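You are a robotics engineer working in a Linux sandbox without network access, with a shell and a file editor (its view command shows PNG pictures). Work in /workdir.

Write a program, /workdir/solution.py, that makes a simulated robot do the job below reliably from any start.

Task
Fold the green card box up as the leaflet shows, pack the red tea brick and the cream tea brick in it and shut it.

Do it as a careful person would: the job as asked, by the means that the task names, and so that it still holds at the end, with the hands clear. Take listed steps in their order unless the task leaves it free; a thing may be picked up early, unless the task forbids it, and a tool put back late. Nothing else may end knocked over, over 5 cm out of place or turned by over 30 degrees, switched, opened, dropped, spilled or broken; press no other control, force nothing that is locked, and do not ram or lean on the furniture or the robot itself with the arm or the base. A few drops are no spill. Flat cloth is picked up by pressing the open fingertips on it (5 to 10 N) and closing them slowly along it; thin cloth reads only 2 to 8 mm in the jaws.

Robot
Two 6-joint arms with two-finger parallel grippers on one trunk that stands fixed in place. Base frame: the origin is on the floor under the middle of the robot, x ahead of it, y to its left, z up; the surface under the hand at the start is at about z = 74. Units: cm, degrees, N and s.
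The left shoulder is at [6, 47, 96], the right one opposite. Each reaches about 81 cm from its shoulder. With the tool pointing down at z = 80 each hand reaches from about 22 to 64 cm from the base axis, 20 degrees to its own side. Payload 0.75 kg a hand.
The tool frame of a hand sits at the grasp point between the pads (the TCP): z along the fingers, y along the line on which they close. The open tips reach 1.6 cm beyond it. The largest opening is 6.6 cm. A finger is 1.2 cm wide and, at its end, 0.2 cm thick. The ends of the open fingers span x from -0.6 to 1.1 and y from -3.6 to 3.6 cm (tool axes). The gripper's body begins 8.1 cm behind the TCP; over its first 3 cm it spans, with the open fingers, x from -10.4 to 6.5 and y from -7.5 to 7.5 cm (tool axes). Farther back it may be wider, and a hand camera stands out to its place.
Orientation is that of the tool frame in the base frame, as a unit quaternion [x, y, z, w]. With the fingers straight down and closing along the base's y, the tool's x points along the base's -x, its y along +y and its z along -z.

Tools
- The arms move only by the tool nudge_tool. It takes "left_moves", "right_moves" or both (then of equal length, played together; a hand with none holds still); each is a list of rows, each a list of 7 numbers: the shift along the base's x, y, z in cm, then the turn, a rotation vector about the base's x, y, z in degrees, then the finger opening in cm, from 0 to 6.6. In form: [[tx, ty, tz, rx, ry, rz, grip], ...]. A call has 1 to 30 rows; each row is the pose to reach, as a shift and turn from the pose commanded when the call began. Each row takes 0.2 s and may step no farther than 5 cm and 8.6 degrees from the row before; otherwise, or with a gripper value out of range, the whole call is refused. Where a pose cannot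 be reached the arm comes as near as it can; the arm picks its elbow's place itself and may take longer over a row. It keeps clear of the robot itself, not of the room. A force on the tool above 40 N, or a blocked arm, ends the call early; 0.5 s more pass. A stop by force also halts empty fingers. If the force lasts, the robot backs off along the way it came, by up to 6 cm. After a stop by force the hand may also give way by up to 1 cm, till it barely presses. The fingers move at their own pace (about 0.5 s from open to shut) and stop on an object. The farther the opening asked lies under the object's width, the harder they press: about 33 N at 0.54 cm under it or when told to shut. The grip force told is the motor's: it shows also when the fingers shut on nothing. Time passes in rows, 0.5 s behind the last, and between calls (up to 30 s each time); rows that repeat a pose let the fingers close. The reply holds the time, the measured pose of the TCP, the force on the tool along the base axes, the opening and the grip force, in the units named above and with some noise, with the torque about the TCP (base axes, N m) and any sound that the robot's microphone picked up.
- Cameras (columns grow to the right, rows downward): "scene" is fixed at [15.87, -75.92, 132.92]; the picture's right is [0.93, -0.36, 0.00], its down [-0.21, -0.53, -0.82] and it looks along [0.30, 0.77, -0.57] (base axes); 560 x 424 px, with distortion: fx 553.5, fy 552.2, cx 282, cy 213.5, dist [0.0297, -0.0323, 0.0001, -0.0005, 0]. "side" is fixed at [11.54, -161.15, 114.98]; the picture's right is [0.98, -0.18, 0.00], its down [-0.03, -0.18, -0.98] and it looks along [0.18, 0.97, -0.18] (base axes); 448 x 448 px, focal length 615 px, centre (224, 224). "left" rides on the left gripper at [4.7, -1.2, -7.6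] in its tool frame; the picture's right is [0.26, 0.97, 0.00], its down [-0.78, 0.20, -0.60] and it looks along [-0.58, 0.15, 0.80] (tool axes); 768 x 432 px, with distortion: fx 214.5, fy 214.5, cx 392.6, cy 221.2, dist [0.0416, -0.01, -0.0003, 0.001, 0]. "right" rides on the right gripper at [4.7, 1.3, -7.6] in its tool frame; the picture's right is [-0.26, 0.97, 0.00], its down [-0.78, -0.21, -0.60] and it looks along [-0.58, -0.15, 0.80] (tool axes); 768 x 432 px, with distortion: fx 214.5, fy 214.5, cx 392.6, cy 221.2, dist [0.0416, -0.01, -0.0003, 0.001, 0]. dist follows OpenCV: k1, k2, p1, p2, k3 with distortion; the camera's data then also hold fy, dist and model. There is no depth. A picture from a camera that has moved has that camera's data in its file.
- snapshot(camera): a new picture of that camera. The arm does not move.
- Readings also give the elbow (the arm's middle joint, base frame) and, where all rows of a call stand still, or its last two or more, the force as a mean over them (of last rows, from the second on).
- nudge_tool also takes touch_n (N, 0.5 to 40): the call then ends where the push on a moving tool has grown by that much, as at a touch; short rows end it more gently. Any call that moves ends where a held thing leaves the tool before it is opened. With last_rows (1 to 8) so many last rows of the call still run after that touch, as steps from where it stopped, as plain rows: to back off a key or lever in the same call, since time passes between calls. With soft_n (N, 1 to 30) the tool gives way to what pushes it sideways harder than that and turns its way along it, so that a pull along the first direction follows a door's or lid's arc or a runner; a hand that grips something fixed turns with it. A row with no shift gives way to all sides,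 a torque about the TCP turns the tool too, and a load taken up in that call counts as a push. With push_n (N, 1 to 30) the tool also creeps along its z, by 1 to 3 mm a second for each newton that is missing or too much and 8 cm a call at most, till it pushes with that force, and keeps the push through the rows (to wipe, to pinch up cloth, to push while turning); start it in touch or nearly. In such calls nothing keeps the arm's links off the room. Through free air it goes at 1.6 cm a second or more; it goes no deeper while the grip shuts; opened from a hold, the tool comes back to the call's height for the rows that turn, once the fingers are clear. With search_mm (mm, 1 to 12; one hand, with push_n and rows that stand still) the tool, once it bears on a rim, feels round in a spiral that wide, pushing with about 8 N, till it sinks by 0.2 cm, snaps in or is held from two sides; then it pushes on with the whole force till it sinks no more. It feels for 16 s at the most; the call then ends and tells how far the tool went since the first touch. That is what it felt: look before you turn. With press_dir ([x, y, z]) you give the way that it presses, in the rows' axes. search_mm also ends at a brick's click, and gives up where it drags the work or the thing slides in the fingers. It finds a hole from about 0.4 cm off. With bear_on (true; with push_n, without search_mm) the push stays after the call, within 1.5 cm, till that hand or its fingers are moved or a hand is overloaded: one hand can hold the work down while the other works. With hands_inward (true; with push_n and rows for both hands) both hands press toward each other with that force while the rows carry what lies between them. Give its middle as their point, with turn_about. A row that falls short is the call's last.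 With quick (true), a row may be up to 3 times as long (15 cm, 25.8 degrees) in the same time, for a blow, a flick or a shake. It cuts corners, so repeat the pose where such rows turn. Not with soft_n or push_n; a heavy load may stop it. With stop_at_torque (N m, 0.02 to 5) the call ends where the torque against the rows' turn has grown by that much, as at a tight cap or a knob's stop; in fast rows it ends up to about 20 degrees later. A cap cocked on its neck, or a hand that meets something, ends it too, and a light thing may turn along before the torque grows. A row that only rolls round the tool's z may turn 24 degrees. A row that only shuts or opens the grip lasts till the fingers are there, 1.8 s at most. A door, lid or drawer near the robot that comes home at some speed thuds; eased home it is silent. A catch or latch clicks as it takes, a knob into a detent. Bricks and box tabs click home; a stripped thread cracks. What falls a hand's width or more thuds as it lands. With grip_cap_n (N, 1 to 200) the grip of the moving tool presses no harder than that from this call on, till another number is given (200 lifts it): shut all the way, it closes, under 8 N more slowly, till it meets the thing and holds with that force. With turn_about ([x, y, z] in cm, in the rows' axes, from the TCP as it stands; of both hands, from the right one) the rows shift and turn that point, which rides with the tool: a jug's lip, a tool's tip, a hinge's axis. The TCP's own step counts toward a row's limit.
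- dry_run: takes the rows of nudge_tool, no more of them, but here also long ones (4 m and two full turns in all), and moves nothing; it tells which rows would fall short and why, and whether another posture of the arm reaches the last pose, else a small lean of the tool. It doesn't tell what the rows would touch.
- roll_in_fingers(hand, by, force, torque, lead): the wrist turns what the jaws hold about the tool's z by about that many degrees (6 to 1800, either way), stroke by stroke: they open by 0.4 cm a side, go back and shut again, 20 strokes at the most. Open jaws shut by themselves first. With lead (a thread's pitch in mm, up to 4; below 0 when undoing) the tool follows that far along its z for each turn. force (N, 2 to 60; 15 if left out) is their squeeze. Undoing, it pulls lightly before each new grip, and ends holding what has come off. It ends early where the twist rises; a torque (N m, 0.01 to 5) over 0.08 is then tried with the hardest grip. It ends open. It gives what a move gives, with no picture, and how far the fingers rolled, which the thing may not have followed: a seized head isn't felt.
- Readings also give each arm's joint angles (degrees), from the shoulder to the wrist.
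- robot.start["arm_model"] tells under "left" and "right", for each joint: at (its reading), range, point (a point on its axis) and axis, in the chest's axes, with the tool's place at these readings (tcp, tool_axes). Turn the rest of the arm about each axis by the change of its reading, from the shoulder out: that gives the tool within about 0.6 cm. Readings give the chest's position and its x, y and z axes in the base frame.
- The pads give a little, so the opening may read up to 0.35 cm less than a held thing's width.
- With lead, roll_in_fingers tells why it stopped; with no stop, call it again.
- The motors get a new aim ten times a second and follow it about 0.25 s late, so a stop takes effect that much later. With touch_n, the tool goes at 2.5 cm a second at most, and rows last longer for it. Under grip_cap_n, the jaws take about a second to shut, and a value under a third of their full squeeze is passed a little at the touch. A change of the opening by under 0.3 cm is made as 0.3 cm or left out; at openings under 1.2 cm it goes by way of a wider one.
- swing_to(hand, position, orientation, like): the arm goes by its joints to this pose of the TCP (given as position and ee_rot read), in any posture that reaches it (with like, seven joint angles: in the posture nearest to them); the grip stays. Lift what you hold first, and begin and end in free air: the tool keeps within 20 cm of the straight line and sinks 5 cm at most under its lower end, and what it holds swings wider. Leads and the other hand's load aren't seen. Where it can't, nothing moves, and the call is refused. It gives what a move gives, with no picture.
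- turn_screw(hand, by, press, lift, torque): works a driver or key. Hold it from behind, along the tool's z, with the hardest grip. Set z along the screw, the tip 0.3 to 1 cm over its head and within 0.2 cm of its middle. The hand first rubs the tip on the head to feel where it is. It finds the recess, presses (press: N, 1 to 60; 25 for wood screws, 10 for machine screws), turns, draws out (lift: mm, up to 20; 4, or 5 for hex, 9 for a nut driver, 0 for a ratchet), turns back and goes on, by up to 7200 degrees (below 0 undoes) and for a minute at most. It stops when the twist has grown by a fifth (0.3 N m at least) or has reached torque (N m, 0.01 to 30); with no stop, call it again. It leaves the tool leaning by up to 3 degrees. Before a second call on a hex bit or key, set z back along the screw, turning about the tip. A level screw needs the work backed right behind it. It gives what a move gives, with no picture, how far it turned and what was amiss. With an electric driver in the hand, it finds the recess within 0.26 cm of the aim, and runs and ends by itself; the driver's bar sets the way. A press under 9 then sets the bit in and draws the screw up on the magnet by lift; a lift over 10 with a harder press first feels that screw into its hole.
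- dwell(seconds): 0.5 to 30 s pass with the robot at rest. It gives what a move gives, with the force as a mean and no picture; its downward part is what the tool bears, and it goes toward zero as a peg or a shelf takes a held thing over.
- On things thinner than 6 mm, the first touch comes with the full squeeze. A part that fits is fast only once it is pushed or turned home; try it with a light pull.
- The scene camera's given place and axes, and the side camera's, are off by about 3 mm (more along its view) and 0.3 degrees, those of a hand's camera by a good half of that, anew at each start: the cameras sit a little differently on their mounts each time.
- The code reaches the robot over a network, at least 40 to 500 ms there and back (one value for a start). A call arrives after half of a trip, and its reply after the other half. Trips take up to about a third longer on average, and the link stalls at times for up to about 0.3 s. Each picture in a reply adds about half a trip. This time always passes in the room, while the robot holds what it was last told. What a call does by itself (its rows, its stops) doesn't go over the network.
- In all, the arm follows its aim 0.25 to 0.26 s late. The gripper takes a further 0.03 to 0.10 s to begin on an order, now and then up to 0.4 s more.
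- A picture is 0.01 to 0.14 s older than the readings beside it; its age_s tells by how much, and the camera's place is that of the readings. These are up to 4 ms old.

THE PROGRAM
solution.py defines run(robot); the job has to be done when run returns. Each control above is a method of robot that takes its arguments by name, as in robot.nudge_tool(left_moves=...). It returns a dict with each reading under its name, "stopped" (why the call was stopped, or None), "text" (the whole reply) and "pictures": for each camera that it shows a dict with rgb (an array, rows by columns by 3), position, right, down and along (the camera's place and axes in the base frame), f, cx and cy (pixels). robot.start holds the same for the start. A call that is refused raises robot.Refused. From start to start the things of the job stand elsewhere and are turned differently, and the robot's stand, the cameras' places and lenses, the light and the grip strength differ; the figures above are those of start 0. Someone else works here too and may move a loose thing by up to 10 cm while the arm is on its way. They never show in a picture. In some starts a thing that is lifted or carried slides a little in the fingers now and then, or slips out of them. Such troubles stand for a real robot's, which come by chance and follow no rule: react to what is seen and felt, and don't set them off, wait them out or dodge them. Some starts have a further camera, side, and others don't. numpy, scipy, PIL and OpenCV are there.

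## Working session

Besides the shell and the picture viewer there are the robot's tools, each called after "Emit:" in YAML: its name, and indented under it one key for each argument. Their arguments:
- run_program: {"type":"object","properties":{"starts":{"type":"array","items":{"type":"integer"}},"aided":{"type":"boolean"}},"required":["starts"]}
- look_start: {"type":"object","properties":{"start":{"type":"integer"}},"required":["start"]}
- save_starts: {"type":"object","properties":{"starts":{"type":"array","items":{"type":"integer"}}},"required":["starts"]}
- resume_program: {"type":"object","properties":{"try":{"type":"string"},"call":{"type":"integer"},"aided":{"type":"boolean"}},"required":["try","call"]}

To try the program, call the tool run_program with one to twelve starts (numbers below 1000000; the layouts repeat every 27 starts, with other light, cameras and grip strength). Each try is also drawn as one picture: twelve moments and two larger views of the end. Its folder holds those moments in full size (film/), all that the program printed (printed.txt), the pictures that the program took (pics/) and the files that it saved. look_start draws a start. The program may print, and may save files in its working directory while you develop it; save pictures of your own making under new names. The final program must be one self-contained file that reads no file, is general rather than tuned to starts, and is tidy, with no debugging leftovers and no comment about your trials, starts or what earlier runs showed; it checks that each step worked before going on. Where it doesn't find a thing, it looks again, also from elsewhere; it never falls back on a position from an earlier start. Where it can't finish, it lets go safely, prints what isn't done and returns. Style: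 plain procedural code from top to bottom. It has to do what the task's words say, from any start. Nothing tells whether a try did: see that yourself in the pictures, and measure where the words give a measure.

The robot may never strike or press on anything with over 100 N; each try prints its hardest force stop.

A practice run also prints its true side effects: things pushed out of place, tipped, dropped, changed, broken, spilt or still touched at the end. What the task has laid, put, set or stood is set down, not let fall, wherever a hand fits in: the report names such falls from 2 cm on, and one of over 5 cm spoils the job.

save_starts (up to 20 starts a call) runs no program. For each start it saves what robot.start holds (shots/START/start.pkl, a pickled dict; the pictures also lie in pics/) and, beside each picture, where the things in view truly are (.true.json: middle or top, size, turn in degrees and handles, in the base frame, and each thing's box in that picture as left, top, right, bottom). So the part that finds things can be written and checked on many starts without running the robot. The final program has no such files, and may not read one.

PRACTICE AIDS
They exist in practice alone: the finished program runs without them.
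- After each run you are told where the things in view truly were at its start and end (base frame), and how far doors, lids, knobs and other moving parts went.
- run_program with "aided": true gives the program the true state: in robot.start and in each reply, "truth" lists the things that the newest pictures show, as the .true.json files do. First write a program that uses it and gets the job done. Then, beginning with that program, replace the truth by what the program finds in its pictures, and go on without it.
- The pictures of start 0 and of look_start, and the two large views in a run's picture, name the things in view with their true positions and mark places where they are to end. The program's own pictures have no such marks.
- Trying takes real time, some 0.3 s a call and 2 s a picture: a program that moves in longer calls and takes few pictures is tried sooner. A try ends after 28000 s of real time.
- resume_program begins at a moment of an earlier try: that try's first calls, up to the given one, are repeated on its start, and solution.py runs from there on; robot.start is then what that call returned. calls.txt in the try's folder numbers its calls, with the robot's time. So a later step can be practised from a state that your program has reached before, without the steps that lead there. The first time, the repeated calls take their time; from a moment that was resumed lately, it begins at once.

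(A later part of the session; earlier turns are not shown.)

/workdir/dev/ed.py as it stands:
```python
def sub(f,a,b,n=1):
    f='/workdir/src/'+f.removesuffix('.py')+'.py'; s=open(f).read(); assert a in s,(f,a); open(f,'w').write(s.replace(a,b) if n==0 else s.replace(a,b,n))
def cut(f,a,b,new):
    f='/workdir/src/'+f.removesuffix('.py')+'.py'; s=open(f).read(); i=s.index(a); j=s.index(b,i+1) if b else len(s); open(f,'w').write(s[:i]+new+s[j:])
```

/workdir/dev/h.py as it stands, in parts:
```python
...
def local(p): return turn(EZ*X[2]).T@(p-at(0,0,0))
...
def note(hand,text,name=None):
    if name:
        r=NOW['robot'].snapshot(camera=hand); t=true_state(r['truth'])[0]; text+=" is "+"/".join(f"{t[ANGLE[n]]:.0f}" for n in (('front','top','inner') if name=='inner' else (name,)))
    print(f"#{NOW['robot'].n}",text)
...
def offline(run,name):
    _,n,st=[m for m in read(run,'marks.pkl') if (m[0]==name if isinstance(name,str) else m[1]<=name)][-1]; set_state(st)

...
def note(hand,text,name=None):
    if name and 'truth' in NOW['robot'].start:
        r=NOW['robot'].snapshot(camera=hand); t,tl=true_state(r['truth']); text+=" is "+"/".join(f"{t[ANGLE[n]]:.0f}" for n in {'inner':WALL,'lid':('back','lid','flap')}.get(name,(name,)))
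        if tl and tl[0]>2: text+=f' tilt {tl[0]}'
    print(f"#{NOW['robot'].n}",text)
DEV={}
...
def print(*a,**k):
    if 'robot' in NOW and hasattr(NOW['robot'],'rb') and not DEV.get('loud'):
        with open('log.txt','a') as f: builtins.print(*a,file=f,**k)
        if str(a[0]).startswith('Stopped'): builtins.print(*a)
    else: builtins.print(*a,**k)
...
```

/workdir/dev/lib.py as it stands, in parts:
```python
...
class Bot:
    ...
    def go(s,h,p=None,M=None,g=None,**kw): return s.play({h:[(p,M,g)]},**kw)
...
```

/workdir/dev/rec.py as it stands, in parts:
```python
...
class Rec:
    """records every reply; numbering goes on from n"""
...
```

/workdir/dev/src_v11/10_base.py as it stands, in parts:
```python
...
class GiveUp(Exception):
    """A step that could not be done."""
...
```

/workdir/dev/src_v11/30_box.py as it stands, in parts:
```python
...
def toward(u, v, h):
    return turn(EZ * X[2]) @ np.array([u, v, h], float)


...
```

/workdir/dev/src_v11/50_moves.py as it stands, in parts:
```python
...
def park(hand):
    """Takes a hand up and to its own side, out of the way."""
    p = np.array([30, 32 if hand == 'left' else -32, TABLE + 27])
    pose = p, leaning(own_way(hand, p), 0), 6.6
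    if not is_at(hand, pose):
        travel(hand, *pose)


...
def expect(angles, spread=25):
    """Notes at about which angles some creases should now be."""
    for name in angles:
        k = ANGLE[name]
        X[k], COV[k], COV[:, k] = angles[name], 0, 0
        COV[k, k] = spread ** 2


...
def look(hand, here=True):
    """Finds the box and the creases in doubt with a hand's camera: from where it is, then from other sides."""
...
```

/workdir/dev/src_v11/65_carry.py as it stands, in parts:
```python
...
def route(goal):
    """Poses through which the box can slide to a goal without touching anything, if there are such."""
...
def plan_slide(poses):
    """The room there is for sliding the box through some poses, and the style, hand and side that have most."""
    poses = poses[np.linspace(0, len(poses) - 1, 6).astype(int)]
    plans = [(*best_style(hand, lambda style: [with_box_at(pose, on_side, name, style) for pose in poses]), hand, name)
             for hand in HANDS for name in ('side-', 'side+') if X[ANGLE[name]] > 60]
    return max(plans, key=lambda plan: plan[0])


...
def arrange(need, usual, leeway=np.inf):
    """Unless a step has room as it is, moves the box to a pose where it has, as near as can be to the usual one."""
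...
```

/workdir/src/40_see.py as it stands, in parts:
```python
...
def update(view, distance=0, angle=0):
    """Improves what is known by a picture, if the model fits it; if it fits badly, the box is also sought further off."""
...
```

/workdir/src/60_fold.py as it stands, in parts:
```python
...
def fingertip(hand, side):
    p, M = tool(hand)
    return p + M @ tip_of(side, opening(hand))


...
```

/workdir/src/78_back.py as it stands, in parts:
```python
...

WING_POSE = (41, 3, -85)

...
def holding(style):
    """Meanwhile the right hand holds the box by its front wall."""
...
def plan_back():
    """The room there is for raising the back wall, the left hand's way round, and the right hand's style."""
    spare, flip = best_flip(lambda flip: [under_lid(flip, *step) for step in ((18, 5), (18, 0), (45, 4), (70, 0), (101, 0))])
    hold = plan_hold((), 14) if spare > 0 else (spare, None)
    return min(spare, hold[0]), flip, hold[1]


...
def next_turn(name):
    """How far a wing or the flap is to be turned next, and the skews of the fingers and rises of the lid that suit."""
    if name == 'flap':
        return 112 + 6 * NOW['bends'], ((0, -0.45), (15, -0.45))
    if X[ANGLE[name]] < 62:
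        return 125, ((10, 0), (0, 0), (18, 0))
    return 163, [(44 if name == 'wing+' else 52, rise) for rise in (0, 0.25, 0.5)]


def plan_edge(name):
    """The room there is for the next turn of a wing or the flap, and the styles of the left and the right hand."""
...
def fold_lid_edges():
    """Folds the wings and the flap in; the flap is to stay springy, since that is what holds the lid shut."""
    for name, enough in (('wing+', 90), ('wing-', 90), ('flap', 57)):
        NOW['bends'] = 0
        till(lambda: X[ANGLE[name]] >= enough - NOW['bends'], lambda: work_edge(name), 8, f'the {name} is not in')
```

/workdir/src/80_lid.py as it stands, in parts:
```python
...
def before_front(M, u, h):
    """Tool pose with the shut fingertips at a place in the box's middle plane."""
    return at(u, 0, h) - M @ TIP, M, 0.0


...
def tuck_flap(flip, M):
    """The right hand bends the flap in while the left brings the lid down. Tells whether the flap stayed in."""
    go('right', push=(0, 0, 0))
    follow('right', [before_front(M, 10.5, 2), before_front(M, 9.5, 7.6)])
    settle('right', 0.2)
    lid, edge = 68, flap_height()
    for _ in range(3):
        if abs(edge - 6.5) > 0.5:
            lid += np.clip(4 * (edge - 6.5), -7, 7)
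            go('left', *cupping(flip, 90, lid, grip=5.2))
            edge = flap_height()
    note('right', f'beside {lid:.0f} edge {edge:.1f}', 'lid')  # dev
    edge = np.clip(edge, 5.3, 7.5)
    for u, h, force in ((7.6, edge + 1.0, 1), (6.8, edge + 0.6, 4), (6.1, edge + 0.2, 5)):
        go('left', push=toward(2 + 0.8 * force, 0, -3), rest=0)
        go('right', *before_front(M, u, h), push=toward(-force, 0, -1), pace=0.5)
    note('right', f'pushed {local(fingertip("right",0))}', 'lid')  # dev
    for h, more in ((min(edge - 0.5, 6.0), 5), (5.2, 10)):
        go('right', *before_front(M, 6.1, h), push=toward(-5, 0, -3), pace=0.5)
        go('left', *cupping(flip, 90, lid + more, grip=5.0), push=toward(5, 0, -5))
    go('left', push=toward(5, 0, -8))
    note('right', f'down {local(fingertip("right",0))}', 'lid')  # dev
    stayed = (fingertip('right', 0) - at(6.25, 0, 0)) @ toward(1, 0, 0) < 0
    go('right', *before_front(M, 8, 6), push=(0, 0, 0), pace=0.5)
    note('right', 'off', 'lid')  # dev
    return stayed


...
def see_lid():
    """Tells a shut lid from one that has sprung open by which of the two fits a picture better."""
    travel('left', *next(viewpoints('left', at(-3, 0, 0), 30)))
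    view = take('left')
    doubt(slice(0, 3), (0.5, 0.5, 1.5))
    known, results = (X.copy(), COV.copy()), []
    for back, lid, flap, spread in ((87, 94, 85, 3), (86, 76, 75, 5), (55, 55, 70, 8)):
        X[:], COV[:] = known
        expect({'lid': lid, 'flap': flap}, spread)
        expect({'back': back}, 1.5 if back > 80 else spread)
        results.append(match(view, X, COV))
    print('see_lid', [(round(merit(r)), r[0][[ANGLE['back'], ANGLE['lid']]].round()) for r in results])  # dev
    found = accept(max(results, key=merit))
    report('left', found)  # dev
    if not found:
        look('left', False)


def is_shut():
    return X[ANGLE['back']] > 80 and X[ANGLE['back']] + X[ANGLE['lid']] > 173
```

Emit:
resume_program:
  try: "098_start185"
  call: 451
  aided: true

```text
start 185: the program ran to its end; ended at 1365 s after 194 calls; force stops 0; side effects: none; picture: runs/099_start185/film.png
truly, at the start (base frame, cm): green card box middle [47.3, 8.8, 74.1], turned 8.0 degrees; tea brick middle [47.0, -35.0, 74.8], turned 3.0 degrees; green card box inside top [47.3, 9.0, 74.3], turned 8.0 degrees; tea brick middle [45.0, -24.3, 74.8], turned 150.0 degrees; green card box left side middle [37.7, 7.4, 74.1], turned to 0.0 degrees (shut 90.0, open 0.0); green card box left front ear middle [39.0, -1.6, 74.1], turned to -0.0 degrees (shut 90.0, open 0.0); green card box left back ear middle [36.4, 16.2, 74.1], turned to 0.0 degrees (shut 90.0, open 0.0); green card box inner wall middle [49.3, -4.8, 74.1], turned to 0.0 degrees (shut 90.0, open 0.0); green card box left lid wing middle [36.1, 25.0, 74.1], turned to 0.0 degrees (shut 90.0, open 0.0); green card box wall top middle [48.9, -2.4, 74.1], turned to -0.0 degrees (shut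 90.0, open 0.0); green card box front wall middle [48.6, -0.1, 74.1], turned to -0.0 degrees (shut 90.0, open 0.0); green card box back wall middle [46.0, 17.7, 74.1], turned to -0.0 degrees (shut 90.0, open 0.0); green card box lid middle [44.8, 26.0, 74.1], turned to 0.0 degrees (shut 90.0, open 0.0); green card box right side middle [56.9, 10.2, 74.1], turned to 0.0 degrees (shut 90.0, open 0.0); green card box right front ear middle [58.2, 1.2, 74.1], turned to -0.0 degrees (shut 90.0, open 0.0); green card box right back ear middle [55.6, 19.0, 74.1], turned to 0.0 degrees (shut 90.0, open 0.0)
truly, at the end (base frame, cm): tea brick middle [42.8, 9.2, 75.1], turned 19.0 degrees; green card box inside top [44.3, 5.9, 74.3], turned 19.0 degrees; tea brick middle [45.0, 4.0, 75.1], turned -160.0 degrees; green card box left back ear middle [37.2, 10.3, 76.2], turned to 89.3 degrees (shut 90.0, open 0.0); green card box back wall middle [42.1, 12.4, 76.2], turned to 86.8 degrees (shut 90.0, open 0.0); green card box right back ear middle [47.3, 13.7, 76.2], turned to 89.3 degrees (shut 90.0, open 0.0); green card box lid middle [44.1, 6.4, 78.3], turned to 92.4 degrees (shut 90.0, open 0.0); green card box left lid wing middle [37.4, 3.9, 76.8], turned to 92.1 degrees (shut 90.0, open 0.0); green card box left side middle [37.1, 3.3, 76.2], turned to 89.6 degrees (shut 90.0, open 0.0); green card box right lid wing middle [51.0, 8.4, 76.8], turned to 90.5 degrees (shut 90.0, open 0.0); green card box right side middle [51.6, 8.2, 76.2], turned to 89.6 degrees (shut 90.0, open 0.0); green card box wall top middle [46.4, -0.5, 78.3], turned to 84.0 degrees (shut 90.0, open 0.0); green card box lid flap middle [46.2, 0.3, 76.8], turned to 86.8 degrees (shut 90.0, open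 0.0); green card box front wall middle [46.5, -0.8, 76.2], turned to 89.3 degrees (shut 90.0, open 0.0); green card box inner wall middle [46.3, -0.2, 76.3], turned to 95.0 degrees (shut 90.0, open 0.0)
truly, parts that move: green card box left side turns from 90 (shut) to 0 (open) degrees: 0 at the start, 0 to 89.6 on the way, 89.6 at the end; green card box left front ear turns from 90 (shut) to 0 (open) degrees: -0 at the start, -0 to 89.8 on the way, 89.5 at the end; green card box left back ear turns from 90 (shut) to 0 (open) degrees: 0 at the start, 0 to 94.8 on the way, 89.3 at the end; green card box inner wall turns from 90 (shut) to 0 (open) degrees: 0 at the start, 0 to 99.1 on the way, 95 at the end; green card box left lid wing turns from 90 (shut) to 0 (open) degrees: 0 at the start, 0 to 155.7 on the way, 92.1 at the end; green card box wall top turns from 90 (shut) to 0 (open) degrees: -0 at the start, -0 to 84.4 on the way, 84 at the end; green card box front wall turns from 90 (shut) to 0 (open) degrees: -0 at the start, -0 to 90.4 on the way, 89.3 at the end; green card box back wall turns from 90 (shut) to 0 (open) degrees: -0 at the start, -0 to 90.8 on the way, 86.8 at the end
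== mark fold the wings and the flap in call 451
edge wing+ 163 1.9 (1, 44, 0.25)
#459 l 102/121 d(-0.2,-0.1,0.8) at(40.7,1.9,-84) front=90 top=82 inner=98 back=42 flap=-1 s+=89 be+=87 w+=73 s-=89 be-=87
#466 roll wing+ got 0.19->0.38 want 163 miss [-0.91  0.53 -0.21] is 153 tilt 3
#473 l 124/154 unk flap w+=91
#475 l 147/180 d(-0.0,-0.3,0.2) fe-=90
edge wing- 125 1.9 (-1, 10, 0)
#483 l 146/240 unmet lid,flap d(0.4,-0.4,-0.2) at(41.5,0.9,-84)
#485 l 122/147 d(-0.1,-0.2,0.8) back=42[45]
#492 roll wing- got 0.19->0.22 want 125 miss [ 0.15 -0.02  0.21] is 123 tilt 4
#499 l 106/177 unmet w+ unk flap back=39[44] flap=-7[-2] w-=73
#501 l 171/204 back=39 flap=-7
edge wing- 163 1.9 (1, 52, 0)
#509 l 243/331
#514 roll wing- got 0.19->0.35 want 163 miss [-0.12 -0.41 -0.24] is 155 tilt 3
#521 l 150/176 d(-0.2,0.2,0.7) inner=95 flap=-38[-17] w-=93
edge flap 112 1.9 (-1, 0, -0.45)
#527 l 241/330 unmet top d(0.1,-0.4,0.8)
#533 roll flap got 0.19->0.19 want 112 miss [-0.08  0.02  0.24] is 109
#540 l 129/161 d(-0.1,0.0,0.4) flap=63 fe+=90
== mark pack the red brick call 540
#544 brick red 0.80 [ 47.1 -34.9   4. ] d(0.1,0.1,1)
#546 r 141/150
carry red [ 47.1 -34.9   4. ] -> [40.84  3.73  5.84] right (-1, 18, 0) 1.0
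#548 brick red 0.86 [ 47.2 -34.9   4. ] d(0.2,0.1,1)
grasp 4.32
#561 brick red 0.71 [40.8  3.5  6. ] d(0.0,-0.0,1)
#563 r 138/149
== mark pack the cream brick call 563
#565 brick cream 0.95 [ 44.9 -24.2 150. ] d(-0.1,0.1,0)
#567 r 142/152 be+=87
carry cream [ 44.9  -24.15 -30.  ] -> [41.3  -1.37  5.89] right (1, 0, 0) 1.5
#569 brick cream 0.95 [ 44.9 -24.3 150. ] d(-0.1,0.0,0)
grasp 4.32
#579 brick cream 0.95 [ 41.3  -1.9 187. ] d(-0.3,-0.1,1)
#581 r 144/155 at(41.1,0.1,-85)
== mark shut the lid call 581
slide [ 41.14   0.09 -84.53] -> [ 44.   7. -70.] left side- (1, 0)
#584 l 68/81
#591 l 58/72 d(-0.3,0.2,0.3) at(43.8,6.6,-71)
#594 r 85/87
#598 l 96/129
#601 back up is 91/14/63
stop gave [ 7.87 -0.43  0.26] [ 7.85 -0.31  0.25]
#607 r 74/82 back=91 lid=66 flap=63[60] be+=90[85] be-=90
#609 r 83/88 lid=71
#610 beside 71 edge 6.1 is 91/72/63
#617 pushed [ 5.64 -0.15  6.4 ] is 84/75/108
#623 down [ 5.33 -0.87  4.52] is 85/81/123
#625 off is 86/89/89
#626 r 59/70 unk flap at(44.1,5.8,-71) back=86 lid=89 flap=89[82]
#634 pressed is 91/92/88
see_lid [(143, array([86., 94.])), (136, array([86., 86.])), (-36, array([55., 56.]))]
#644 l 147/155 d(0.0,-0.1,0.3) lid=92 flap=87
```

```bash
cd /workdir && python3 - <<'E'
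import sys; sys.path.insert(0,'dev')
from ed import *
sub('78_back',"return 163, [(44 if name == 'wing+' else 52, rise) for rise in (0, 0.25, 0.5)]","return 163, ((45, 0), (45, 0.25), (45, 0.5), (49, 0))")
sub('78_back',"WING_POSE = (41, 3, -85)","WING_POSE = (44, 7, -72)")
sub('78_back',"(('wing+', 90), ('wing-', 90), ('flap', 57))","(('wing+', 89), ('wing-', 89), ('flap', 57))")
E
cat > dev/t18.py <<'E'
import sys; sys.path.insert(0,'/workdir/dev')
import h; from h import *
def slide(goal):
    poses = route(goal)
    while poses is not None and len(poses) > 2 and plan_slide(poses)[0] < 0: poses = poses[:-2]
    if poses is None or len(poses) < 3: raise GiveUp('no slide')
    X[:3]=poses[-1]; out.append(f'->({X[0]:.0f},{X[1]:.0f},{X[2]:.0f})')
h.slide=slide
for run in sys.argv[1:]:
    offline(run,'fold the wings and the flap'); NOW['bends']=0; out=[f'({X[0]:.0f},{X[1]:.0f},{X[2]:.0f})']; t=time.time()
    try:
        arrange(lambda: plan_back()[0], WING_POSE, 3); out.append('B%.1f'%plan_back()[0])
        X[ANGLE['back']]=45; X[ANGLE['lid']]=0
        for name,a in (('wing+',73),('wing+',91),('wing-',73),('wing-',91),('flap',62)):
            arrange(lambda: plan_edge(name)[0], WING_POSE); out.append('%.1f'%plan_edge(name)[0]); X[ANGLE[name]]=a
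    except GiveUp as e: out.append(str(e))
    print(run,int(run[3:])%27,*out,'%.0fs'%(time.time()-t),flush=True)
E
(python3 dev/t18.py 94_180 94_185 94_186 94_190 94_193 94_196 94_201 94_204 94_206 94_208 94_215 > dev/o1.txt 2>&1 &) ; python3 dev/t18.py 93_162 93_164 93_165 93_167 93_168 93_170 93_171 93_172 93_173 93_175 93_176 93_178 2>&1 | tail -20; cat dev/o1.txt
```

```text
Traceback (most recent call last):
  File "/workdir/dev/t18.py", line 10, in <module>
    offline(run,'fold the wings and the flap'); NOW['bends']=0; out=[f'({X[0]:.0f},{X[1]:.0f},{X[2]:.0f})']; t=time.time()
    ~~~~~~~^^^^^^^^^^^^^^^^^^^^^^^^^^^^^^^^^^^
  File "/workdir/dev/h.py", line 63, in offline
    _,n,st=[m for m in read(run,'marks.pkl') if (m[0]==name if isinstance(name,str) else m[1]<=name)][-1]; set_state(st)
                       ~~~~^^^^^^^^^^^^^^^^^
  File "/workdir/dev/rec.py", line 14, in read
    with open(folder(n)+'/'+name,'rb') as f:
         ~~~~^^^^^^^^^^^^^^^^^^^^^^^^^
FileNotFoundError: [Errno 2] No such file or directory: '/workdir/runs/093_start162/marks.pkl'
```

```bash
cd /workdir && sleep 45; cat dev/o1.txt; ls runs/0[789]*/marks.pkl | sed 's/runs.0//;s/_start/_/;s/.marks.pkl//' | awk -F_ '{printf "%s_%s(%d) ",$1,$2,$2%27}'
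```

```text
94_180 18 (40,5,-53) ->(44,7,-70) B1.5 1.5 1.5 1.5 1.5 1.5 1s
94_185 23 (40,5,-53) ->(44,7,-70) B1.5 1.5 1.5 1.5 1.5 1.5 1s
94_186 24 (40,5,-52) ->(44,7,-70) B1.5 1.5 1.5 1.5 1.5 1.5 1s
94_190 1 (41,6,-52) ->(44,7,-70) B1.5 1.5 1.5 1.5 1.5 1.5 1s
94_193 4 (40,5,-55) ->(44,7,-70) B1.5 1.5 1.5 1.5 1.5 1.5 1s
94_196 7 (40,5,-55) ->(44,7,-70) B1.5 1.5 1.5 1.5 1.5 1.5 1s
94_201 12 (40,8,-52) ->(42,3,-70) B1.9 1.9 1.9 1.9 1.9 1.7 1s
94_204 15 (40,6,-52) ->(44,7,-70) B1.5 1.5 1.5 1.5 1.5 1.5 1s
94_206 17 (41,5,-52) ->(44,7,-70) B1.1 1.5 1.5 1.5 1.5 1.5 1s
94_208 19 (40,6,-54) ->(44,7,-70) B1.5 1.5 1.5 1.5 1.5 1.5 1s
94_215 26 (40,5,-55) ->(44,7,-70) B1.5 1.5 1.5 1.5 1.5 1.5 1s
70_20(20) 71_0(0) 71_12(12) 71_17(17) 71_21(21) 71_22(22) 71_26(26) 71_3(3) 71_6(6) 72_0(0) 72_20(20) 73_20(20) 74_27(0) 74_30(3) 74_33(6) 74_39(12) 74_44(17) 74_51(24) 75_33(6) 76_30(3) 77_30(3) 78_28(1) 78_30(3) 78_33(6) 78_39(12) 78_43(16) 78_44(17) 78_46(19) 78_52(25) 79_46(19) 80_54(0) 80_56(2) 80_58(4) 80_59(5) 80_61(7) 80_62(8) 80_63(9) 80_64(10) 80_67(13) 80_68(14) 81_68(14) 82_68(14) 83_68(14) 84_68(14) 85_68(14) 86_61(7) 86_65(11) 86_66(12) 86_69(15) 86_70(16) 86_72(18) 86_73(19) 86_74(20) 86_75(21) 86_76(22) 86_77(23) 86_80(26) 87_74(20) 88_74(20) 89_100(19) 89_103(22) 89_106(25) 89_109(1) 89_112(4) 89_115(7) 89_120(12) 89_123(15) 89_125(17) 89_128(20) 89_129(21) 89_134(26) 90_134(26) 91_134(26) 92_134(26) 94_180(18) 94_185(23) 94_186(24) 94_190(1) 94_193(4) 94_196(7) 94_201(12) 94_204(15) 94_206(17) 94_208(19) 94_210(21) 94_215(26) 95_185(23) 96_185(23) 97_185(23) 98_185(23) 99_185(23) 
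```

```bash
cd /workdir
sed -i 's/WING_POSE = (44, 7, -72)/WING_POSE = (44, 7, -70)/' src/78_back.py; cat src/75_bricks.py
```

```text
# ---------------------------------------------------------------- the tea bricks

BEDS = {'red': -2.9, 'cream': 2.2}  # where the bricks' middles go along u
OVER_WALL, OVER_BRICK = 5.8, 4.0  # how high a brick is lifted to go in, and to pass the other one


def spot_brick(hand, colour, middle):
    """Seeks a brick near some place with a hand's camera, from where that is."""
    view = take(hand)
    score, *place = find_brick(view, colour, find_brick(view, colour, middle, 13, 0.25)[1:3], 1, 0.1)
    report_brick(colour, score, place)  # dev
    if score > 0.48:
        BRICKS[colour] = np.array(place)
    return score > 0.48


def seek_brick(colour, views=()):
    """Picks what looks like a brick in pictures of the whole table, and makes sure of it from close by."""
    BRICKS.pop(colour, None)
    for attempt in range(2):
        guesses = [find_brick(view, colour, (50, 0), 40, 0.25) for view in (views if views and not attempt else overview())]
        for _, x, y, _ in sorted(guesses, key=lambda guess: -guess[0]):
            place = np.array([x, y, TABLE])
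            hand = min(HANDS, key=lambda hand: np.linalg.norm(place - ARM[hand]['shoulder']))
            park(other(hand))
            for pose in itertools.islice(viewpoints(hand, place, 20), 1 + attempt):
                travel(hand, *pose)
                if spot_brick(hand, colour, place):
                    return
    raise GiveUp(f'the {colour} brick is not to be seen')


def on_brick(brick, style, grip, lift=0.0):
    """Tool pose with the fingers on the long sides of a brick (x, y, angle) that is some way above the table."""
    flip, tilt, lean = style
    M = across(heading(brick[2] - 90), lean, (flip, tilt))
    height = 0.4 + corner((flip, tilt)) + abs(np.sin(lean * RAD)) * max(grip, BRICK[1]) / 2
    return np.array([*brick[:2], TABLE + height + lift]) - M @ TIP, M, grip


def brick_outline(brick):
    return np.array(block(np.linspace(-4.5, 4.5, 5), (-2.2, 0, 2.2), [0])) @ turn(EZ * brick[2]).T + [*brick[:2], TABLE]


def carry_path(brick, goal):
    """Places for a brick on its way to a goal, round the lid if that stands up in between."""
    card, f = raised_card(), np.linspace(0, 1, 11)[:, None]
    high = card[card[:, 2] > TABLE + 5.5][::3]
    vias = np.vstack([(brick + goal)[:2] / 2, np.array(block(range(24, 66, 3), range(-30, 45, 3), [0]))[:, :2]])
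    legs = np.stack([np.linspace(brick[:2], vias, 6), np.linspace(vias, goal[:2], 6)]).reshape(12, -1, 2)
    clear = (np.linalg.norm(legs[:, :, None] - high[:, :2], axis=3) - np.minimum(high[:, 2] - TABLE, 12)).min(2, initial=9)
    wrists = np.c_[legs.reshape(-1, 2), np.full(12 * len(vias), TABLE + 12)]
    clear = np.minimum(clear, gap_to_leaflet(wrists).reshape(12, -1) - 9)
    lengths = np.linalg.norm(vias - brick[:2], axis=1), np.linalg.norm(vias - goal[:2], axis=1)
    k = np.argmin(sum(lengths) + 30 * np.maximum(min(clear[0, 0], clear[-1, 0], 0) - clear.min(0), 0))
    stops = [0, (lengths[0][k] + 1e-6) / (lengths[0][k] + lengths[1][k] + 2e-6), 1]
    return np.hstack([np.interp(f, stops, [brick[n], vias[k, n], goal[n]]) for n in (0, 1)])


def carry_way(path, angles, style, lift, grip=0.0):
    """Tool poses from where a brick lies to over its goal: low, but higher by the other brick and near the goal."""
    heights = np.interp(np.linalg.norm(path - path[-1], axis=1), (18, 23), (lift, min(lift, 2.2)))
    for brick in BRICKS.values():
        near = np.array([gap_to_brick(brick, np.array([[*place, TABLE]])) < 8 for place in path])
        if np.linalg.norm(brick[:2] - path[0]) > 3:
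            heights[near] = np.maximum(heights[near], OVER_BRICK)
    steps = zip(path, np.linspace(*angles, len(path)), np.linspace(style[2], 0, len(path)), heights)
    return [on_brick([*path[0], angles[0]], style, grip)] + [
        on_brick([*place, angle], (*style[:2], lean), grip, height) for place, angle, lean, height in steps]


def plan_carry(hand, brick, goal, lift):
    """The room there is for carrying a brick to a goal, the brick's pose as it is to be taken, and the style."""
    best, path, card = (-np.inf, None, None), carry_path(brick, goal), raised_card()
    card = card[card[:, 2] > TABLE + 5.5]
    for tilt, lean in sorted(itertools.product((0, 10, -10, 18, -18, 25, -25, 32, -32, 38, -38), (0, 8, -8, 14, -14)),
                             key=lambda way: abs(way[0]) + 2.5 * abs(way[1])):
        cost = 0.0007 * tilt ** 2 + 0.03 * abs(lean)
        for flip, half_turn in itertools.product((1, -1), (0, 180)):
            start, style = np.array([*brick[:2], goal[2] + wrap(brick[2] + half_turn - goal[2])]), (flip, tilt, lean)
            ends = on_brick(start, style, 6.6), on_brick(goal, (flip, tilt, 0), 0)
            most = min(1.5, *(margin(hand, [pose]) / 2 for pose in ends))
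            if most - cost > best[0]:
                way = carry_way(path, (start[2], goal[2]), style, lift, 5) + [on_brick(goal, (flip, tilt, 0), 5)]
                most = min(most, room(hand, way[::3]), *(gap_to_hand(pose, card) - 0.5 for pose in way))
                best = max(best, (most - cost, start, style), key=lambda plan: plan[0])
    return best


def best_carry(brick, goal, lift):
    return max([(*plan_carry(hand, brick, goal, lift), hand) for hand in HANDS], key=lambda plan: plan[0])


def take_brick(colour, hand, brick, style):
    """Makes sure of a brick's place from above and takes it by its long sides. Gives that place."""
    park(other(hand))
    travel(hand, *on_brick(brick, style, 6.6, 6))
    if not spot_brick(hand, colour, brick):
        find_again(colour)
    change = BRICKS[colour] - brick
    change[2] = wrap(2 * change[2]) / 2
    if apart(change, 0) > 2.5:
        raise Jam('the brick has been moved')
    brick = brick + change
    if not is_at(hand, on_brick(brick, style, 6.6, 6)):
        travel(hand, *on_brick(brick, style, 6.6, 6))
    go(hand, *on_brick(brick, style, 6.6, 2.5))
    settle(hand, 0.25)
    if not comes_down(hand, on_brick(brick, style, 6.6), 0.8):
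        raise Jam('a finger has landed on something')
    go(hand, grip=0, grip_cap_n=20)
    print(f'grasp {opening(hand)}')  # dev
    if not 3.8 < opening(hand) < 4.9:
        raise Jam('the brick is not in the jaws')
    return brick


def comes_down(hand, pose, within, **options):
    go(hand, *pose, pace=0.8, **options)
    return tool(hand)[0][2] < pose[0][2] + within


def carry(colour, goal, lift, under):
    """Sets a brick down at a goal, on something of some thickness; where it meets something, it is brought back."""
    _, brick, style, hand = best_carry(BRICKS[colour], goal, lift)
    print(f'carry {colour} {brick} -> {goal} {hand} {style} {_:.1f}')  # dev
    brick = take_brick(colour, hand, brick, style)
    way, upright = carry_way(carry_path(brick, goal), (brick[2], goal[2]), style, lift), (*style[:2], 0)
    follow(hand, way[1:], carrying=True)
    settle(hand, 0.15)
    if opening(hand) < 3.8:
        raise Jam('the brick has slipped out')
    free = (comes_down(hand, on_brick(goal, upright, 0, lift / 2), 0.7, carrying=True)
            and comes_down(hand, on_brick(goal, upright, 0, under), 1.2, push=-EZ * 2, carrying=True))
    if free:
        style = upright
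    else:
        print('brought back')  # dev
        follow(hand, way[::-1], push=(0, 0, 0), carrying=True)
        goal = brick
    go(hand, grip=BRICK[1] + 0.6, grip_cap_n=200, push=(0, 0, 0))
    BRICKS[colour] = goal
    go(hand, *on_brick(goal, style, BRICK[1] + 0.6, 7), pace=1.0)
    go(hand, grip=6.6)
    if not free:
        raise Jam('something lies where the brick is to go')
    if not spot_brick(hand, colour, goal):
        find_again(colour)


def can_lie(brick, colour, card):
    """Whether a brick can lie at a place: well on the table, and clear of some card and of all other things."""
    points = brick_outline(brick)
    return (on_table(points).min() > 1 and gap_to_things(points, colour) > 2 and gap_to_brick(brick, card) > 2
            and np.linalg.norm(NOW['floor'] - brick[:2], axis=1).min() > 5)


def draw_near(colour, takers):
    """Draws a brick along the table to where one of some hands can take it, if there is such a place."""
    brick, card = BRICKS[colour], outline_points(X)[::4]
    spot = np.array([*brick[:2], TABLE + BRICK[2]])

    def gap(step):
        return min(gap_to_brick(brick + step, card), gap_to_things(brick_outline(brick + step), colour))

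    for step in sorted(np.array(block(range(-12, 13, 2), range(-20, 21, 2), [0])), key=np.linalg.norm)[2:]:
        if (can_lie(brick + step, colour, card) and min(gap(step * f) for f in (0.25, 0.5, 0.75)) > min(gap(0) - 0.1, 1)
                and any(plan_carry(hand, brick + step, brick + step, 1.5)[0] > 0.8 for hand in takers)):
            spare, way, hand = best_pressing(spot, spot + step * 1.1)
            if spare > 0:
                print(f'drag {colour} {step} {hand}')  # dev
                drag(hand, way)
                BRICKS[colour] = brick + step
                find_again(colour)
                return True
    return False


def find_again(colour):
    """Looks at the place where a brick should be, and all over the table if it is not there."""
    place = np.array([*BRICKS[colour][:2], TABLE])
    hand = min(HANDS, key=lambda hand: np.linalg.norm(place - ARM[hand]['shoulder']))
    park(other(hand))
    for pose in itertools.islice(viewpoints(hand, place, 20), 3):
        travel(hand, *pose)
        if spot_brick(hand, colour, place):
            return
    seek_brick(colour)


def find_bricks():
    for colour in list(BRICKS):
        find_again(colour)


def working_ground():
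    """Points of the card, with its sides up, on its way to the usual pose, and of a finger in front of it there."""
    states = [np.r_[pose, state_with({'side+': 85, 'side-': 85})[3:]] for pose in np.linspace(X[:3], USUAL, 7)[1:]]
    return np.vstack([outline_points(state)[::6] for state in states] + [with_box_at(USUAL, at, 18, 0, 0)])


def move_aside(colour):
    """Sets a brick down out of the way of the folding, or draws it to where the right hand can do that."""
    brick, card = BRICKS[colour], np.vstack([working_ground(), outline_points(X)[::6]])
    takers = [hand for hand in HANDS if plan_carry(hand, brick, brick, 1.5)[0] > 0.1]
    for x, y, _ in sorted(block(range(28, 64, 2), range(-38, 40, 2), [0]), key=lambda place: np.hypot(*(place - brick)[:2])):
        for hand in takers:
            goal = np.array([x, y, own_way(hand, np.array([x, y, 0]))])
            if (np.hypot(*(goal - ARM[hand]['shoulder'])[:2]) < 63 and gap_to_brick(goal, card) > 3
                    and can_lie(goal, colour, card) and plan_carry(hand, brick, goal, 2.4)[0] > 0.1):
                return carry(colour, goal, 2.4, 0)
    if 'right' in takers or not draw_near(colour, ['right']):
        NOW['left lying'].add(colour)


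def clear_ground():
    """Takes the bricks out of the way of the folding."""
    NOW['left lying'] = set()
    for colour in sorted(BRICKS, key=lambda colour: BRICKS[colour][1]):
        till(lambda: colour in NOW['left lying'] or gap_to_brick(BRICKS[colour], working_ground()) > 1.5,
             lambda: move_aside(colour), 5, f'the {colour} brick is in the way')


def bed(colour):
    return np.array([*at(BEDS[colour], 0, 0)[:2], X[2] + 90])


def is_packed(colour):
    """Whether a brick lies in the box, and leaves room for the wings, the flap and the brick still to come."""
    u, v, _ = ((brick_outline(BRICKS[colour]) - at(0, 0, 0)) @ turn(EZ * X[2])).T
    return -6.6 < u.min() and u.max() < (0.3 if 'cream' in BRICKS.keys() - {colour} else 5.3) and np.abs(v).max() < 6.8


def put_in(colour):
    """Brings a brick and the box within one hand's reach, and sets the brick in."""
    if best_carry(BRICKS[colour], BRICKS[colour], 1.5)[0] < 0.3 and draw_near(colour, HANDS):
        return
    arrange(lambda: best_carry(BRICKS[colour], bed(colour), OVER_WALL)[0], (44, 5, -58))
    hand = best_carry(BRICKS[colour], bed(colour), OVER_WALL)[3]
    park(other(hand))
    look(hand, False)
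    if best_carry(BRICKS[colour], bed(colour), OVER_WALL)[0] > -0.2:
        carry(colour, bed(colour), OVER_WALL, CARD)
        look(hand, False)


def pack_brick(colour):
    find_again(colour)
    till(lambda: is_packed(colour), lambda: put_in(colour), 7, f'the {colour} brick is not in the box')
    del BRICKS[colour]
```

```bash
cd /workdir && sed -n '/mark shut/,$p' runs/094_start215/log.txt; echo; sed -n '/mark shut/,$p' runs/094_start206/log.txt
```

```text
== mark shut the lid call 661
#664 r 72/90
#669 l 67/77 d(0.6,-0.1,-0.6) flap=62[68]
#672 back up is 91/13/nan
stop gave [ 8.09 -0.08  0.31] [ 8.05 -0.06  0.31]
#678 r 67/67 at(44.5,4.1,-64) back=91 lid=68 flap=62 be+=90[87] be-=90[86]
#680 r 67/67 d(0.7,-0.1,0.2) lid=71
#681 beside 70 edge 6.3 is 91/71/62
#688 pushed [ 5.56 -0.21  6.76] is 84/74/103
#694 down [ 5.24 -0.77  4.56] is 90/71/124
#696 off is 86/84/90
#697 r 56/57 unk flap at(45.0,3.1,-65) back=86 lid=85 flap=90[82]
#705 pressed is 91/92/88
see_lid [(149, array([86., 94.])), (150, array([86., 86.])), (-41, array([53., 54.]))]
#715 l 166/197 lid=92[86] flap=87[75]
#718 r 61/89 unmet lid
#720 r 150/174 lid=92
#726 l 135/152
#729 back up is 90/93/87
stop gave [ 7.77 -0.11  0.34] [ 7.77 -0.1   0.33]
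#735 r 86/105 unmet s- d(0.6,-0.3,-0.5) back=87 lid=94[89] flap=85[63]
#737 r 84/104 unmet s-
#739 r 84/104 unmet s-
#741 r 79/99 unmet s-
#742 beside 47 edge 1.8 is 87/94/85
#749 pushed [ 4.15 -0.66  5.48] is 87/94/85
#755 down [ 4.19 -1.13  4.33] is 87/95/84
#757 off is 87/95/84
#758 r 65/70 unk flap flap=84
#766 pressed is 91/92/88
see_lid [(148, array([86., 94.])), (152, array([86., 86.])), (-12, array([68., 55.]))]
#776 l 168/199 back=87 lid=93[86] flap=87[75]
#779 r 61/90 unmet lid at(45.4,2.5,-64)
#781 r 157/173 lid=93
#787 l 141/161
#790 back up is 88/94/86
stop gave [ 7.69 -0.1   0.39] [ 7.71 -0.1   0.38]
#795 r 83/105 unmet s- back=87 lid=94[89] flap=85[63]
#797 r 87/104 unmet s-
#799 r 87/106 unmet s-
#801 r 85/102 unmet s-
#802 beside 47 edge 1.8 is 87/94/85
#809 pushed [ 4.12 -0.78  5.29] is 87/94/85
#815 down [ 4.23 -1.26  4.15] is 87/96/84
#817 off is 87/96/84
#818 r 63/68 unk flap flap=84
#826 pressed is 91/92/88
see_lid [(149, array([86., 94.])), (156, array([86., 86.])), (-9, array([68., 54.]))]
#836 l 171/202 back=87 lid=92[86] flap=87[75]
#839 r 62/89 unmet lid
#841 r 147/176 lid=92
#847 l 142/158
#850 back up is 89/94/86
stop gave [ 7.75 -0.13  0.34] [ 7.75 -0.13  0.34]
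#855 r 83/106 unmet s- back=87 lid=94[89] flap=85[63]
#857 r 83/102 unmet s-
#859 r 83/104 unmet s-
#861 r 79/100 unmet s-
#862 beside 47 edge 1.8 is 87/94/85
#869 pushed [ 4.24 -0.71  5.43] is 87/94/85
#875 down [ 4.31 -1.08  4.28] is 87/95/84
#877 off is 87/95/84
#878 r 64/71 unk flap at(46.0,1.5,-63) flap=84
#885 pressed is 91/92/88
see_lid [(150, array([86., 94.])), (152, array([86., 86.])), (-13, array([69., 55.]))]
#895 l 168/199 d(0.8,-0.1,-0.3) back=87 lid=92[86] flap=87[75]
#898 l 144/166
#901 r 57/92 unmet lid
#903 r 146/177 lid=92
#909 l 132/147
#912 back up is 89/94/86
stop gave [ 7.89 -0.06  0.31] [ 7.87 -0.06  0.31]
#918 r 70/84 unmet s- back=87[90] lid=95[89] flap=85[61]
#920 r 71/86 unmet s-
#922 r 73/90 unmet s-
#924 r 72/89 unmet s-
#925 beside 47 edge 1.9 is 87/95/85
#932 pushed [ 3.95 -0.84  5.74] is 87/95/85
#938 down [ 3.93 -1.3   4.42] is 87/95/85
#940 off is 87/95/85
#941 r 50/66 unmet s- unk flap flap=85[82]
#949 pressed is 91/92/88
see_lid [(151, array([86., 94.])), (156, array([86., 86.])), (-10, array([67., 55.]))]
#959 l 172/205 back=87 lid=93[86] flap=86[75]
slide [ 46.34   1.21 -62.66] -> [ 44.   7. -70.] left side- (-1, 10)
#961 l 110/151 unmet lid w-=92[95]
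#963 l 137/163
#971 l 129/176 at(45.1,6.4,-71) lid=96[88]
#974 r 74/88
#979 l 116/131 unk w+ d(0.6,-0.2,-0.7) lid=96[90]
#981 l 80/103 unmet s- unk w+
#983 l 178/212 w+=91[79]
#988 back up is 87/96/84
stop gave [ 7.96 -0.04  0.33] [ 7.92 -0.06  0.33]
#995 r 78/98 unmet s- back=87 flap=84[62]
#997 r 77/99 unmet s-
#999 r 78/97 unmet s-
#1001 r 78/97 unmet s-
#1002 beside 47 edge 2.0 is 87/96/84
#1009 pushed [ 4.39 -0.94  5.82] is 87/96/84
#1015 down [ 4.59 -1.54  4.29] is 87/96/84
#1017 off is 87/96/84
#1018 r 48/65 unmet s- unk flap flap=84
#1026 pressed is 91/92/88
see_lid [(128, array([86., 94.])), (126, array([86., 86.])), (49, array([40., 42.]))]
#1036 l 136/151 back=87 lid=93 flap=86

== mark shut the lid call 721
slide [ 42.48   0.6  -54.04] -> [ 44.   7. -70.] left side- (-1, 10)
#724 l 145/155
#731 l 150/162 at(44.0,6.9,-70)
#734 r 83/87 d(0.6,0.0,0.4)
#739 l 61/86 unmet flap d(0.7,0.0,-0.4)
#741 l 115/162 unk flap
#743 l 142/146 unk flap
#746 l 162/212 unk flap
#749 l 125/165
#754 back up is 91/16/62
stop gave [ 7.53 -0.35  0.35] [ 7.56 -0.27  0.36]
#759 r 83/95 back=91 lid=74 flap=62 be+=90[87] be-=90[87]
#761 r 81/126 unmet s+ d(0.6,-0.0,0.5) lid=72[55] flap=62[53]
#763 r 81/89 lid=75 flap=62
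#765 r 84/93 lid=72
#766 beside 65 edge 5.9 is 90/72/62
#773 pushed [ 5.43 -0.43  5.97] is 84/74/107
#779 down [ 5.27 -0.87  4.39] is 89/72/116
#781 off is 86/81/67
#782 r 66/79 unk flap back=86[88] lid=81[79] flap=67[81]
#789 pressed is 91/82/54
see_lid [(18, array([87., 94.])), (-41, array([86., 76.])), (154, array([52., 51.]))]
#799 l 157/164 unk flap at(44.1,6.3,-72) back=52 lid=49 flap=55[66] be+=87 be-=87
#802 r 85/88 unk flap
#804 r 288/382 unmet w+ d(0.8,0.1,-0.5) flap=55[60]
#806 r 258/285 unk w+ lid=49
#809 r 176/263 unmet front d(0.6,0.4,0.0)
#815 l 112/117 d(0.8,-0.0,-0.6)
#818 back up is 85/71/55
stop gave [ 7.47 -0.18  0.38] [ 7.54 -0.04  0.4 ]
#824 r 78/92 back=87 lid=79
#826 r 70/89 back=85[89] lid=76[72]
#827 beside 63 edge 6.5 is 84/76/55
#834 pushed [ 5.33 -0.46  6.77] is 84/72/107
#840 down [ 5.33 -1.05  4.47] is 86/74/110
#842 off is 86/82/67
#843 r 58/83 unk flap lid=82[79] flap=67[81]
#851 pressed is 91/82/53
see_lid [(36, array([87., 94.])), (-14, array([86., 76.])), (73, array([56., 55.]))]
#861 l 96/142 unmet w- unk flap back=52[56] lid=49[55] flap=54[69]
#864 r 86/91 unk flap
#866 r MISS 134/282 unk flap
#868 r 208/279 unmet flap at(44.3,6.6,-74) back=52
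#871 r 216/279 lid=49 flap=54[57]
#877 l 110/114 d(0.9,-0.3,-0.2)
#880 back up is 86/71/54
stop gave [ 7.52 -0.3   0.37] [ 7.56 -0.25  0.37]
#888 r 78/89 back=88 lid=77
#890 r 72/93
#891 beside 63 edge 6.0 is 86/76/54
#898 pushed [ 5.66 -0.35  6.29] is 86/73/105
#904 down [ 5.56 -0.84  4.45] is 86/76/115
#906 off is 86/84/90
#907 r 55/71 unk flap d(0.7,-0.1,-0.5) back=86 lid=84 flap=90[83]
#915 pressed is 91/92/88
see_lid [(147, array([86., 94.])), (140, array([86., 86.])), (0, array([52., 53.]))]
#925 l 149/153 d(0.8,-0.3,-0.4) at(44.5,5.9,-75) lid=92 flap=87
```

```bash
cd /workdir && cp -r src dev/src_v12 && python3 - <<'E'
import sys; sys.path.insert(0,'dev')
from ed import *
sub('80_lid',"for h, more in ((min(edge - 0.5, 6.0), 5), (5.2, 10)):","for h, more in ((min(edge - 0.5, 6.0), 5), (5.2, 10), (4.3, 14)):")
sub('80_lid',"""    if not found:
        look('left', False)
""","""    if not found:
        look('left', False)
    if X[ANGLE['back']] > 80 and not is_shut():
        park('left')
        expect({'lid': 86}, 7)
        look('right', False)
""")
sub('80_lid',"""    stayed = (fingertip('right', 0) - at(6.25, 0, 0)) @ toward(1, 0, 0) < 0
    go('right', *before_front(M, 8, 6), push=(0, 0, 0), pace=0.5)
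""","""    stayed = (fingertip('right', 0) - at(6.25, 0, 0)) @ toward(1, 0, 0) < 0
    go('right', *before_front(M, 6.5, 5.2), push=(0, 0, 0), pace=0.5)
    note('right', f'eased {local(fingertip("right",0))}', 'lid')  # dev
    go('right', *before_front(M, 8, 6), pace=0.5)
""")
E
cat > solution.py <<'E'
import sys; sys.path.insert(0,'/workdir/dev')
import h
def run(robot):
    h.DEV.update(resume=('94_206',721), first='shut', last='shut', loud=True)
    h.run(h.Rec(robot))
E
```

```text
(no output)
```

Emit:
resume_program:
  try: "094_start206"
  call: 721
  aided: true

```text
start 206: the program ran to its end; ended at 1812 s after 90 calls; force stops 0; side effects: none; picture: runs/100_start206/film.png
truly, at the start (base frame, cm): green card box middle [37.7, 22.0, 74.1], turned 174.0 degrees; tea brick middle [56.4, -13.1, 74.8], turned 75.0 degrees; green card box inside top [37.7, 21.8, 74.3], turned 174.0 degrees; tea brick middle [52.7, -0.5, 74.8], turned 59.0 degrees; green card box right side middle [28.0, 22.9, 74.1], turned to 0.0 degrees (shut 90.0, open 0.0); green card box back wall middle [36.8, 13.1, 74.1], turned to -0.0 degrees (shut 90.0, open 0.0); green card box front wall middle [38.6, 30.9, 74.1], turned to -0.0 degrees (shut 90.0, open 0.0); green card box right back ear middle [27.2, 14.1, 74.1], turned to 0.0 degrees (shut 90.0, open 0.0); green card box left side middle [47.4, 21.1, 74.1], turned to 0.0 degrees (shut 90.0, open 0.0); green card box wall top middle [38.8, 33.3, 74.1], turned to -0.0 degrees (shut 90.0, open 0.0); green card box right front ear middle [28.9, 32.0, 74.1], turned to -0.0 degrees (shut 90.0, open 0.0); green card box left back ear middle [46.5, 12.2, 74.1], turned to 0.0 degrees (shut 90.0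, open 0.0); green card box inner wall middle [39.0, 35.7, 74.1], turned to 0.0 degrees (shut 90.0, open 0.0); green card box left front ear middle [48.2, 30.2, 74.1], turned to -0.0 degrees (shut 90.0, open 0.0); green card box lid middle [36.0, 4.7, 74.1], turned to 0.0 degrees (shut 90.0, open 0.0); green card box right lid wing middle [27.3, 5.2, 74.1], turned to 0.0 degrees (shut 90.0, open 0.0)
truly, at the end (base frame, cm): green card box middle [43.3, 6.5, 74.1], turned 19.0 degrees; tea brick middle [42.3, 10.2, 75.1], turned 18.0 degrees; green card box inside top [43.3, 6.7, 74.3], turned 19.0 degrees; tea brick middle [44.1, 4.8, 75.1], turned -160.0 degrees; green card box left back ear middle [36.1, 11.0, 76.2], turned to 89.3 degrees (shut 90.0, open 0.0); green card box back wall middle [41.0, 13.2, 76.2], turned to 86.8 degrees (shut 90.0, open 0.0); box leaflet middle [55.4, 44.2, 87.3], turned -47.0 degrees; green card box right back ear middle [46.2, 14.5, 76.2], turned to 89.3 degrees (shut 90.0, open 0.0); green card box lid middle [43.1, 7.2, 78.4], turned to 91.5 degrees (shut 90.0, open 0.0); green card box left lid wing middle [36.6, 4.6, 76.9], turned to 95.5 degrees (shut 90.0, open 0.0); green card box left side middle [36.1, 4.0, 76.2], turned to 89.6 degrees (shut 90.0, open 0.0); green card box right lid wing middle [49.9, 9.3, 76.9], turned to 94.2 degrees (shut 90.0, open 0.0); green card box right side middle [50.6, 9.1, 76.2], turned to 89.6 degrees (shut 90.0, open 0.0); green card box left front ear middle [40.7, -1.4, 76.2], turned to 89.5 degrees (shut 90.0, open 0.0); green card box wall top middle [45.5, 0.3, 78.3], turned to 84.5 degrees (shut 90.0, open 0.0); green card box lid flap middle [45.3, 1.1, 77.0], turned to 87.5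 degrees (shut 90.0, open 0.0)
truly, parts that move: green card box right side turns from 90 (shut) to 0 (open) degrees: 0 at the start, 0 to 138.8 on the way, 89.6 at the end; green card box back wall turns from 90 (shut) to 0 (open) degrees: -0 at the start, -0.3 to 90.8 on the way, 86.8 at the end; green card box front wall turns from 90 (shut) to 0 (open) degrees: -0 at the start, -2.2 to 91.6 on the way, 89.3 at the end; green card box right back ear turns from 90 (shut) to 0 (open) degrees: 0 at the start, -9.3 to 146.5 on the way, 89.3 at the end; green card box left side turns from 90 (shut) to 0 (open) degrees: 0 at the start, 0 to 141.4 on the way, 89.6 at the end; green card box wall top turns from 90 (shut) to 0 (open) degrees: -0 at the start, -0.1 to 113.3 on the way, 84.5 at the end; green card box right front ear turns from 90 (shut) to 0 (open) degrees: -0 at the start, -9.3 to 146.8 on the way, 89.5 at the end; green card box left back ear turns from 90 (shut) to 0 (open) degrees: 0 at the start, -11.3 to 146.6 on the way, 89.3 at the end
== mark shut the lid call 721
slide [ 42.48   0.6  -54.04] -> [ 44.   7. -70.] left side- (-1, 10)
#724 l 144/158 d(0.8,-0.1,-0.0) at(42.5,0.6,-54) front=89 top=84 inner=95 back=45[49] lid=9[0] s+=89 fe+=90 be+=87 s-=89 fe-=90 be-=87 w-=96
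#731 l 144/157 at(44.0,6.9,-70)
#734 r 84/87 d(0.6,-0.0,0.7) flap=62
#739 l 57/83 unmet flap d(0.9,-0.2,-0.4)
#741 l 120/166 unk flap
#743 l 140/147 unk flap w+=95
#746 l 163/208 unk flap d(0.8,-0.1,0.3)
#749 l 132/162 unk flap
#752 l 112/147 unk flap
#756 back up is 91/16/62
stop gave [ 7.59 -0.33  0.34] [ 7.61 -0.29  0.35]
#762 r 81/92 back=91 lid=72 flap=62 be+=90[87] be-=90[87]
#764 r 79/127 unmet s+ lid=71[54] flap=62[53]
#766 r 79/91 lid=74 flap=62
#768 r 81/92
#769 beside 68 edge 5.9 is 91/72/62
#776 pushed [ 5.69 -0.39  6.34] is 84/75/102
#784 down [ 5.2  -0.91  4.37] is 86/82/124
#786 eased [ 6.48 -0.52  5.27] is 86/86/90
#788 off is 86/87/90
#789 r 67/79 unk flap d(0.5,0.0,0.3) back=86 lid=87 flap=90[82]
#797 pressed is 91/92/88
see_lid [(147, array([86., 94.])), (148, array([86., 86.])), (69, array([39., 43.]))]
#807 l 165/198 d(0.9,-0.3,-0.1) lid=92[86] flap=88[75]
#810 r 197/233 d(1.1,-0.2,-0.3) at(44.4,6.3,-71) lid=92
```

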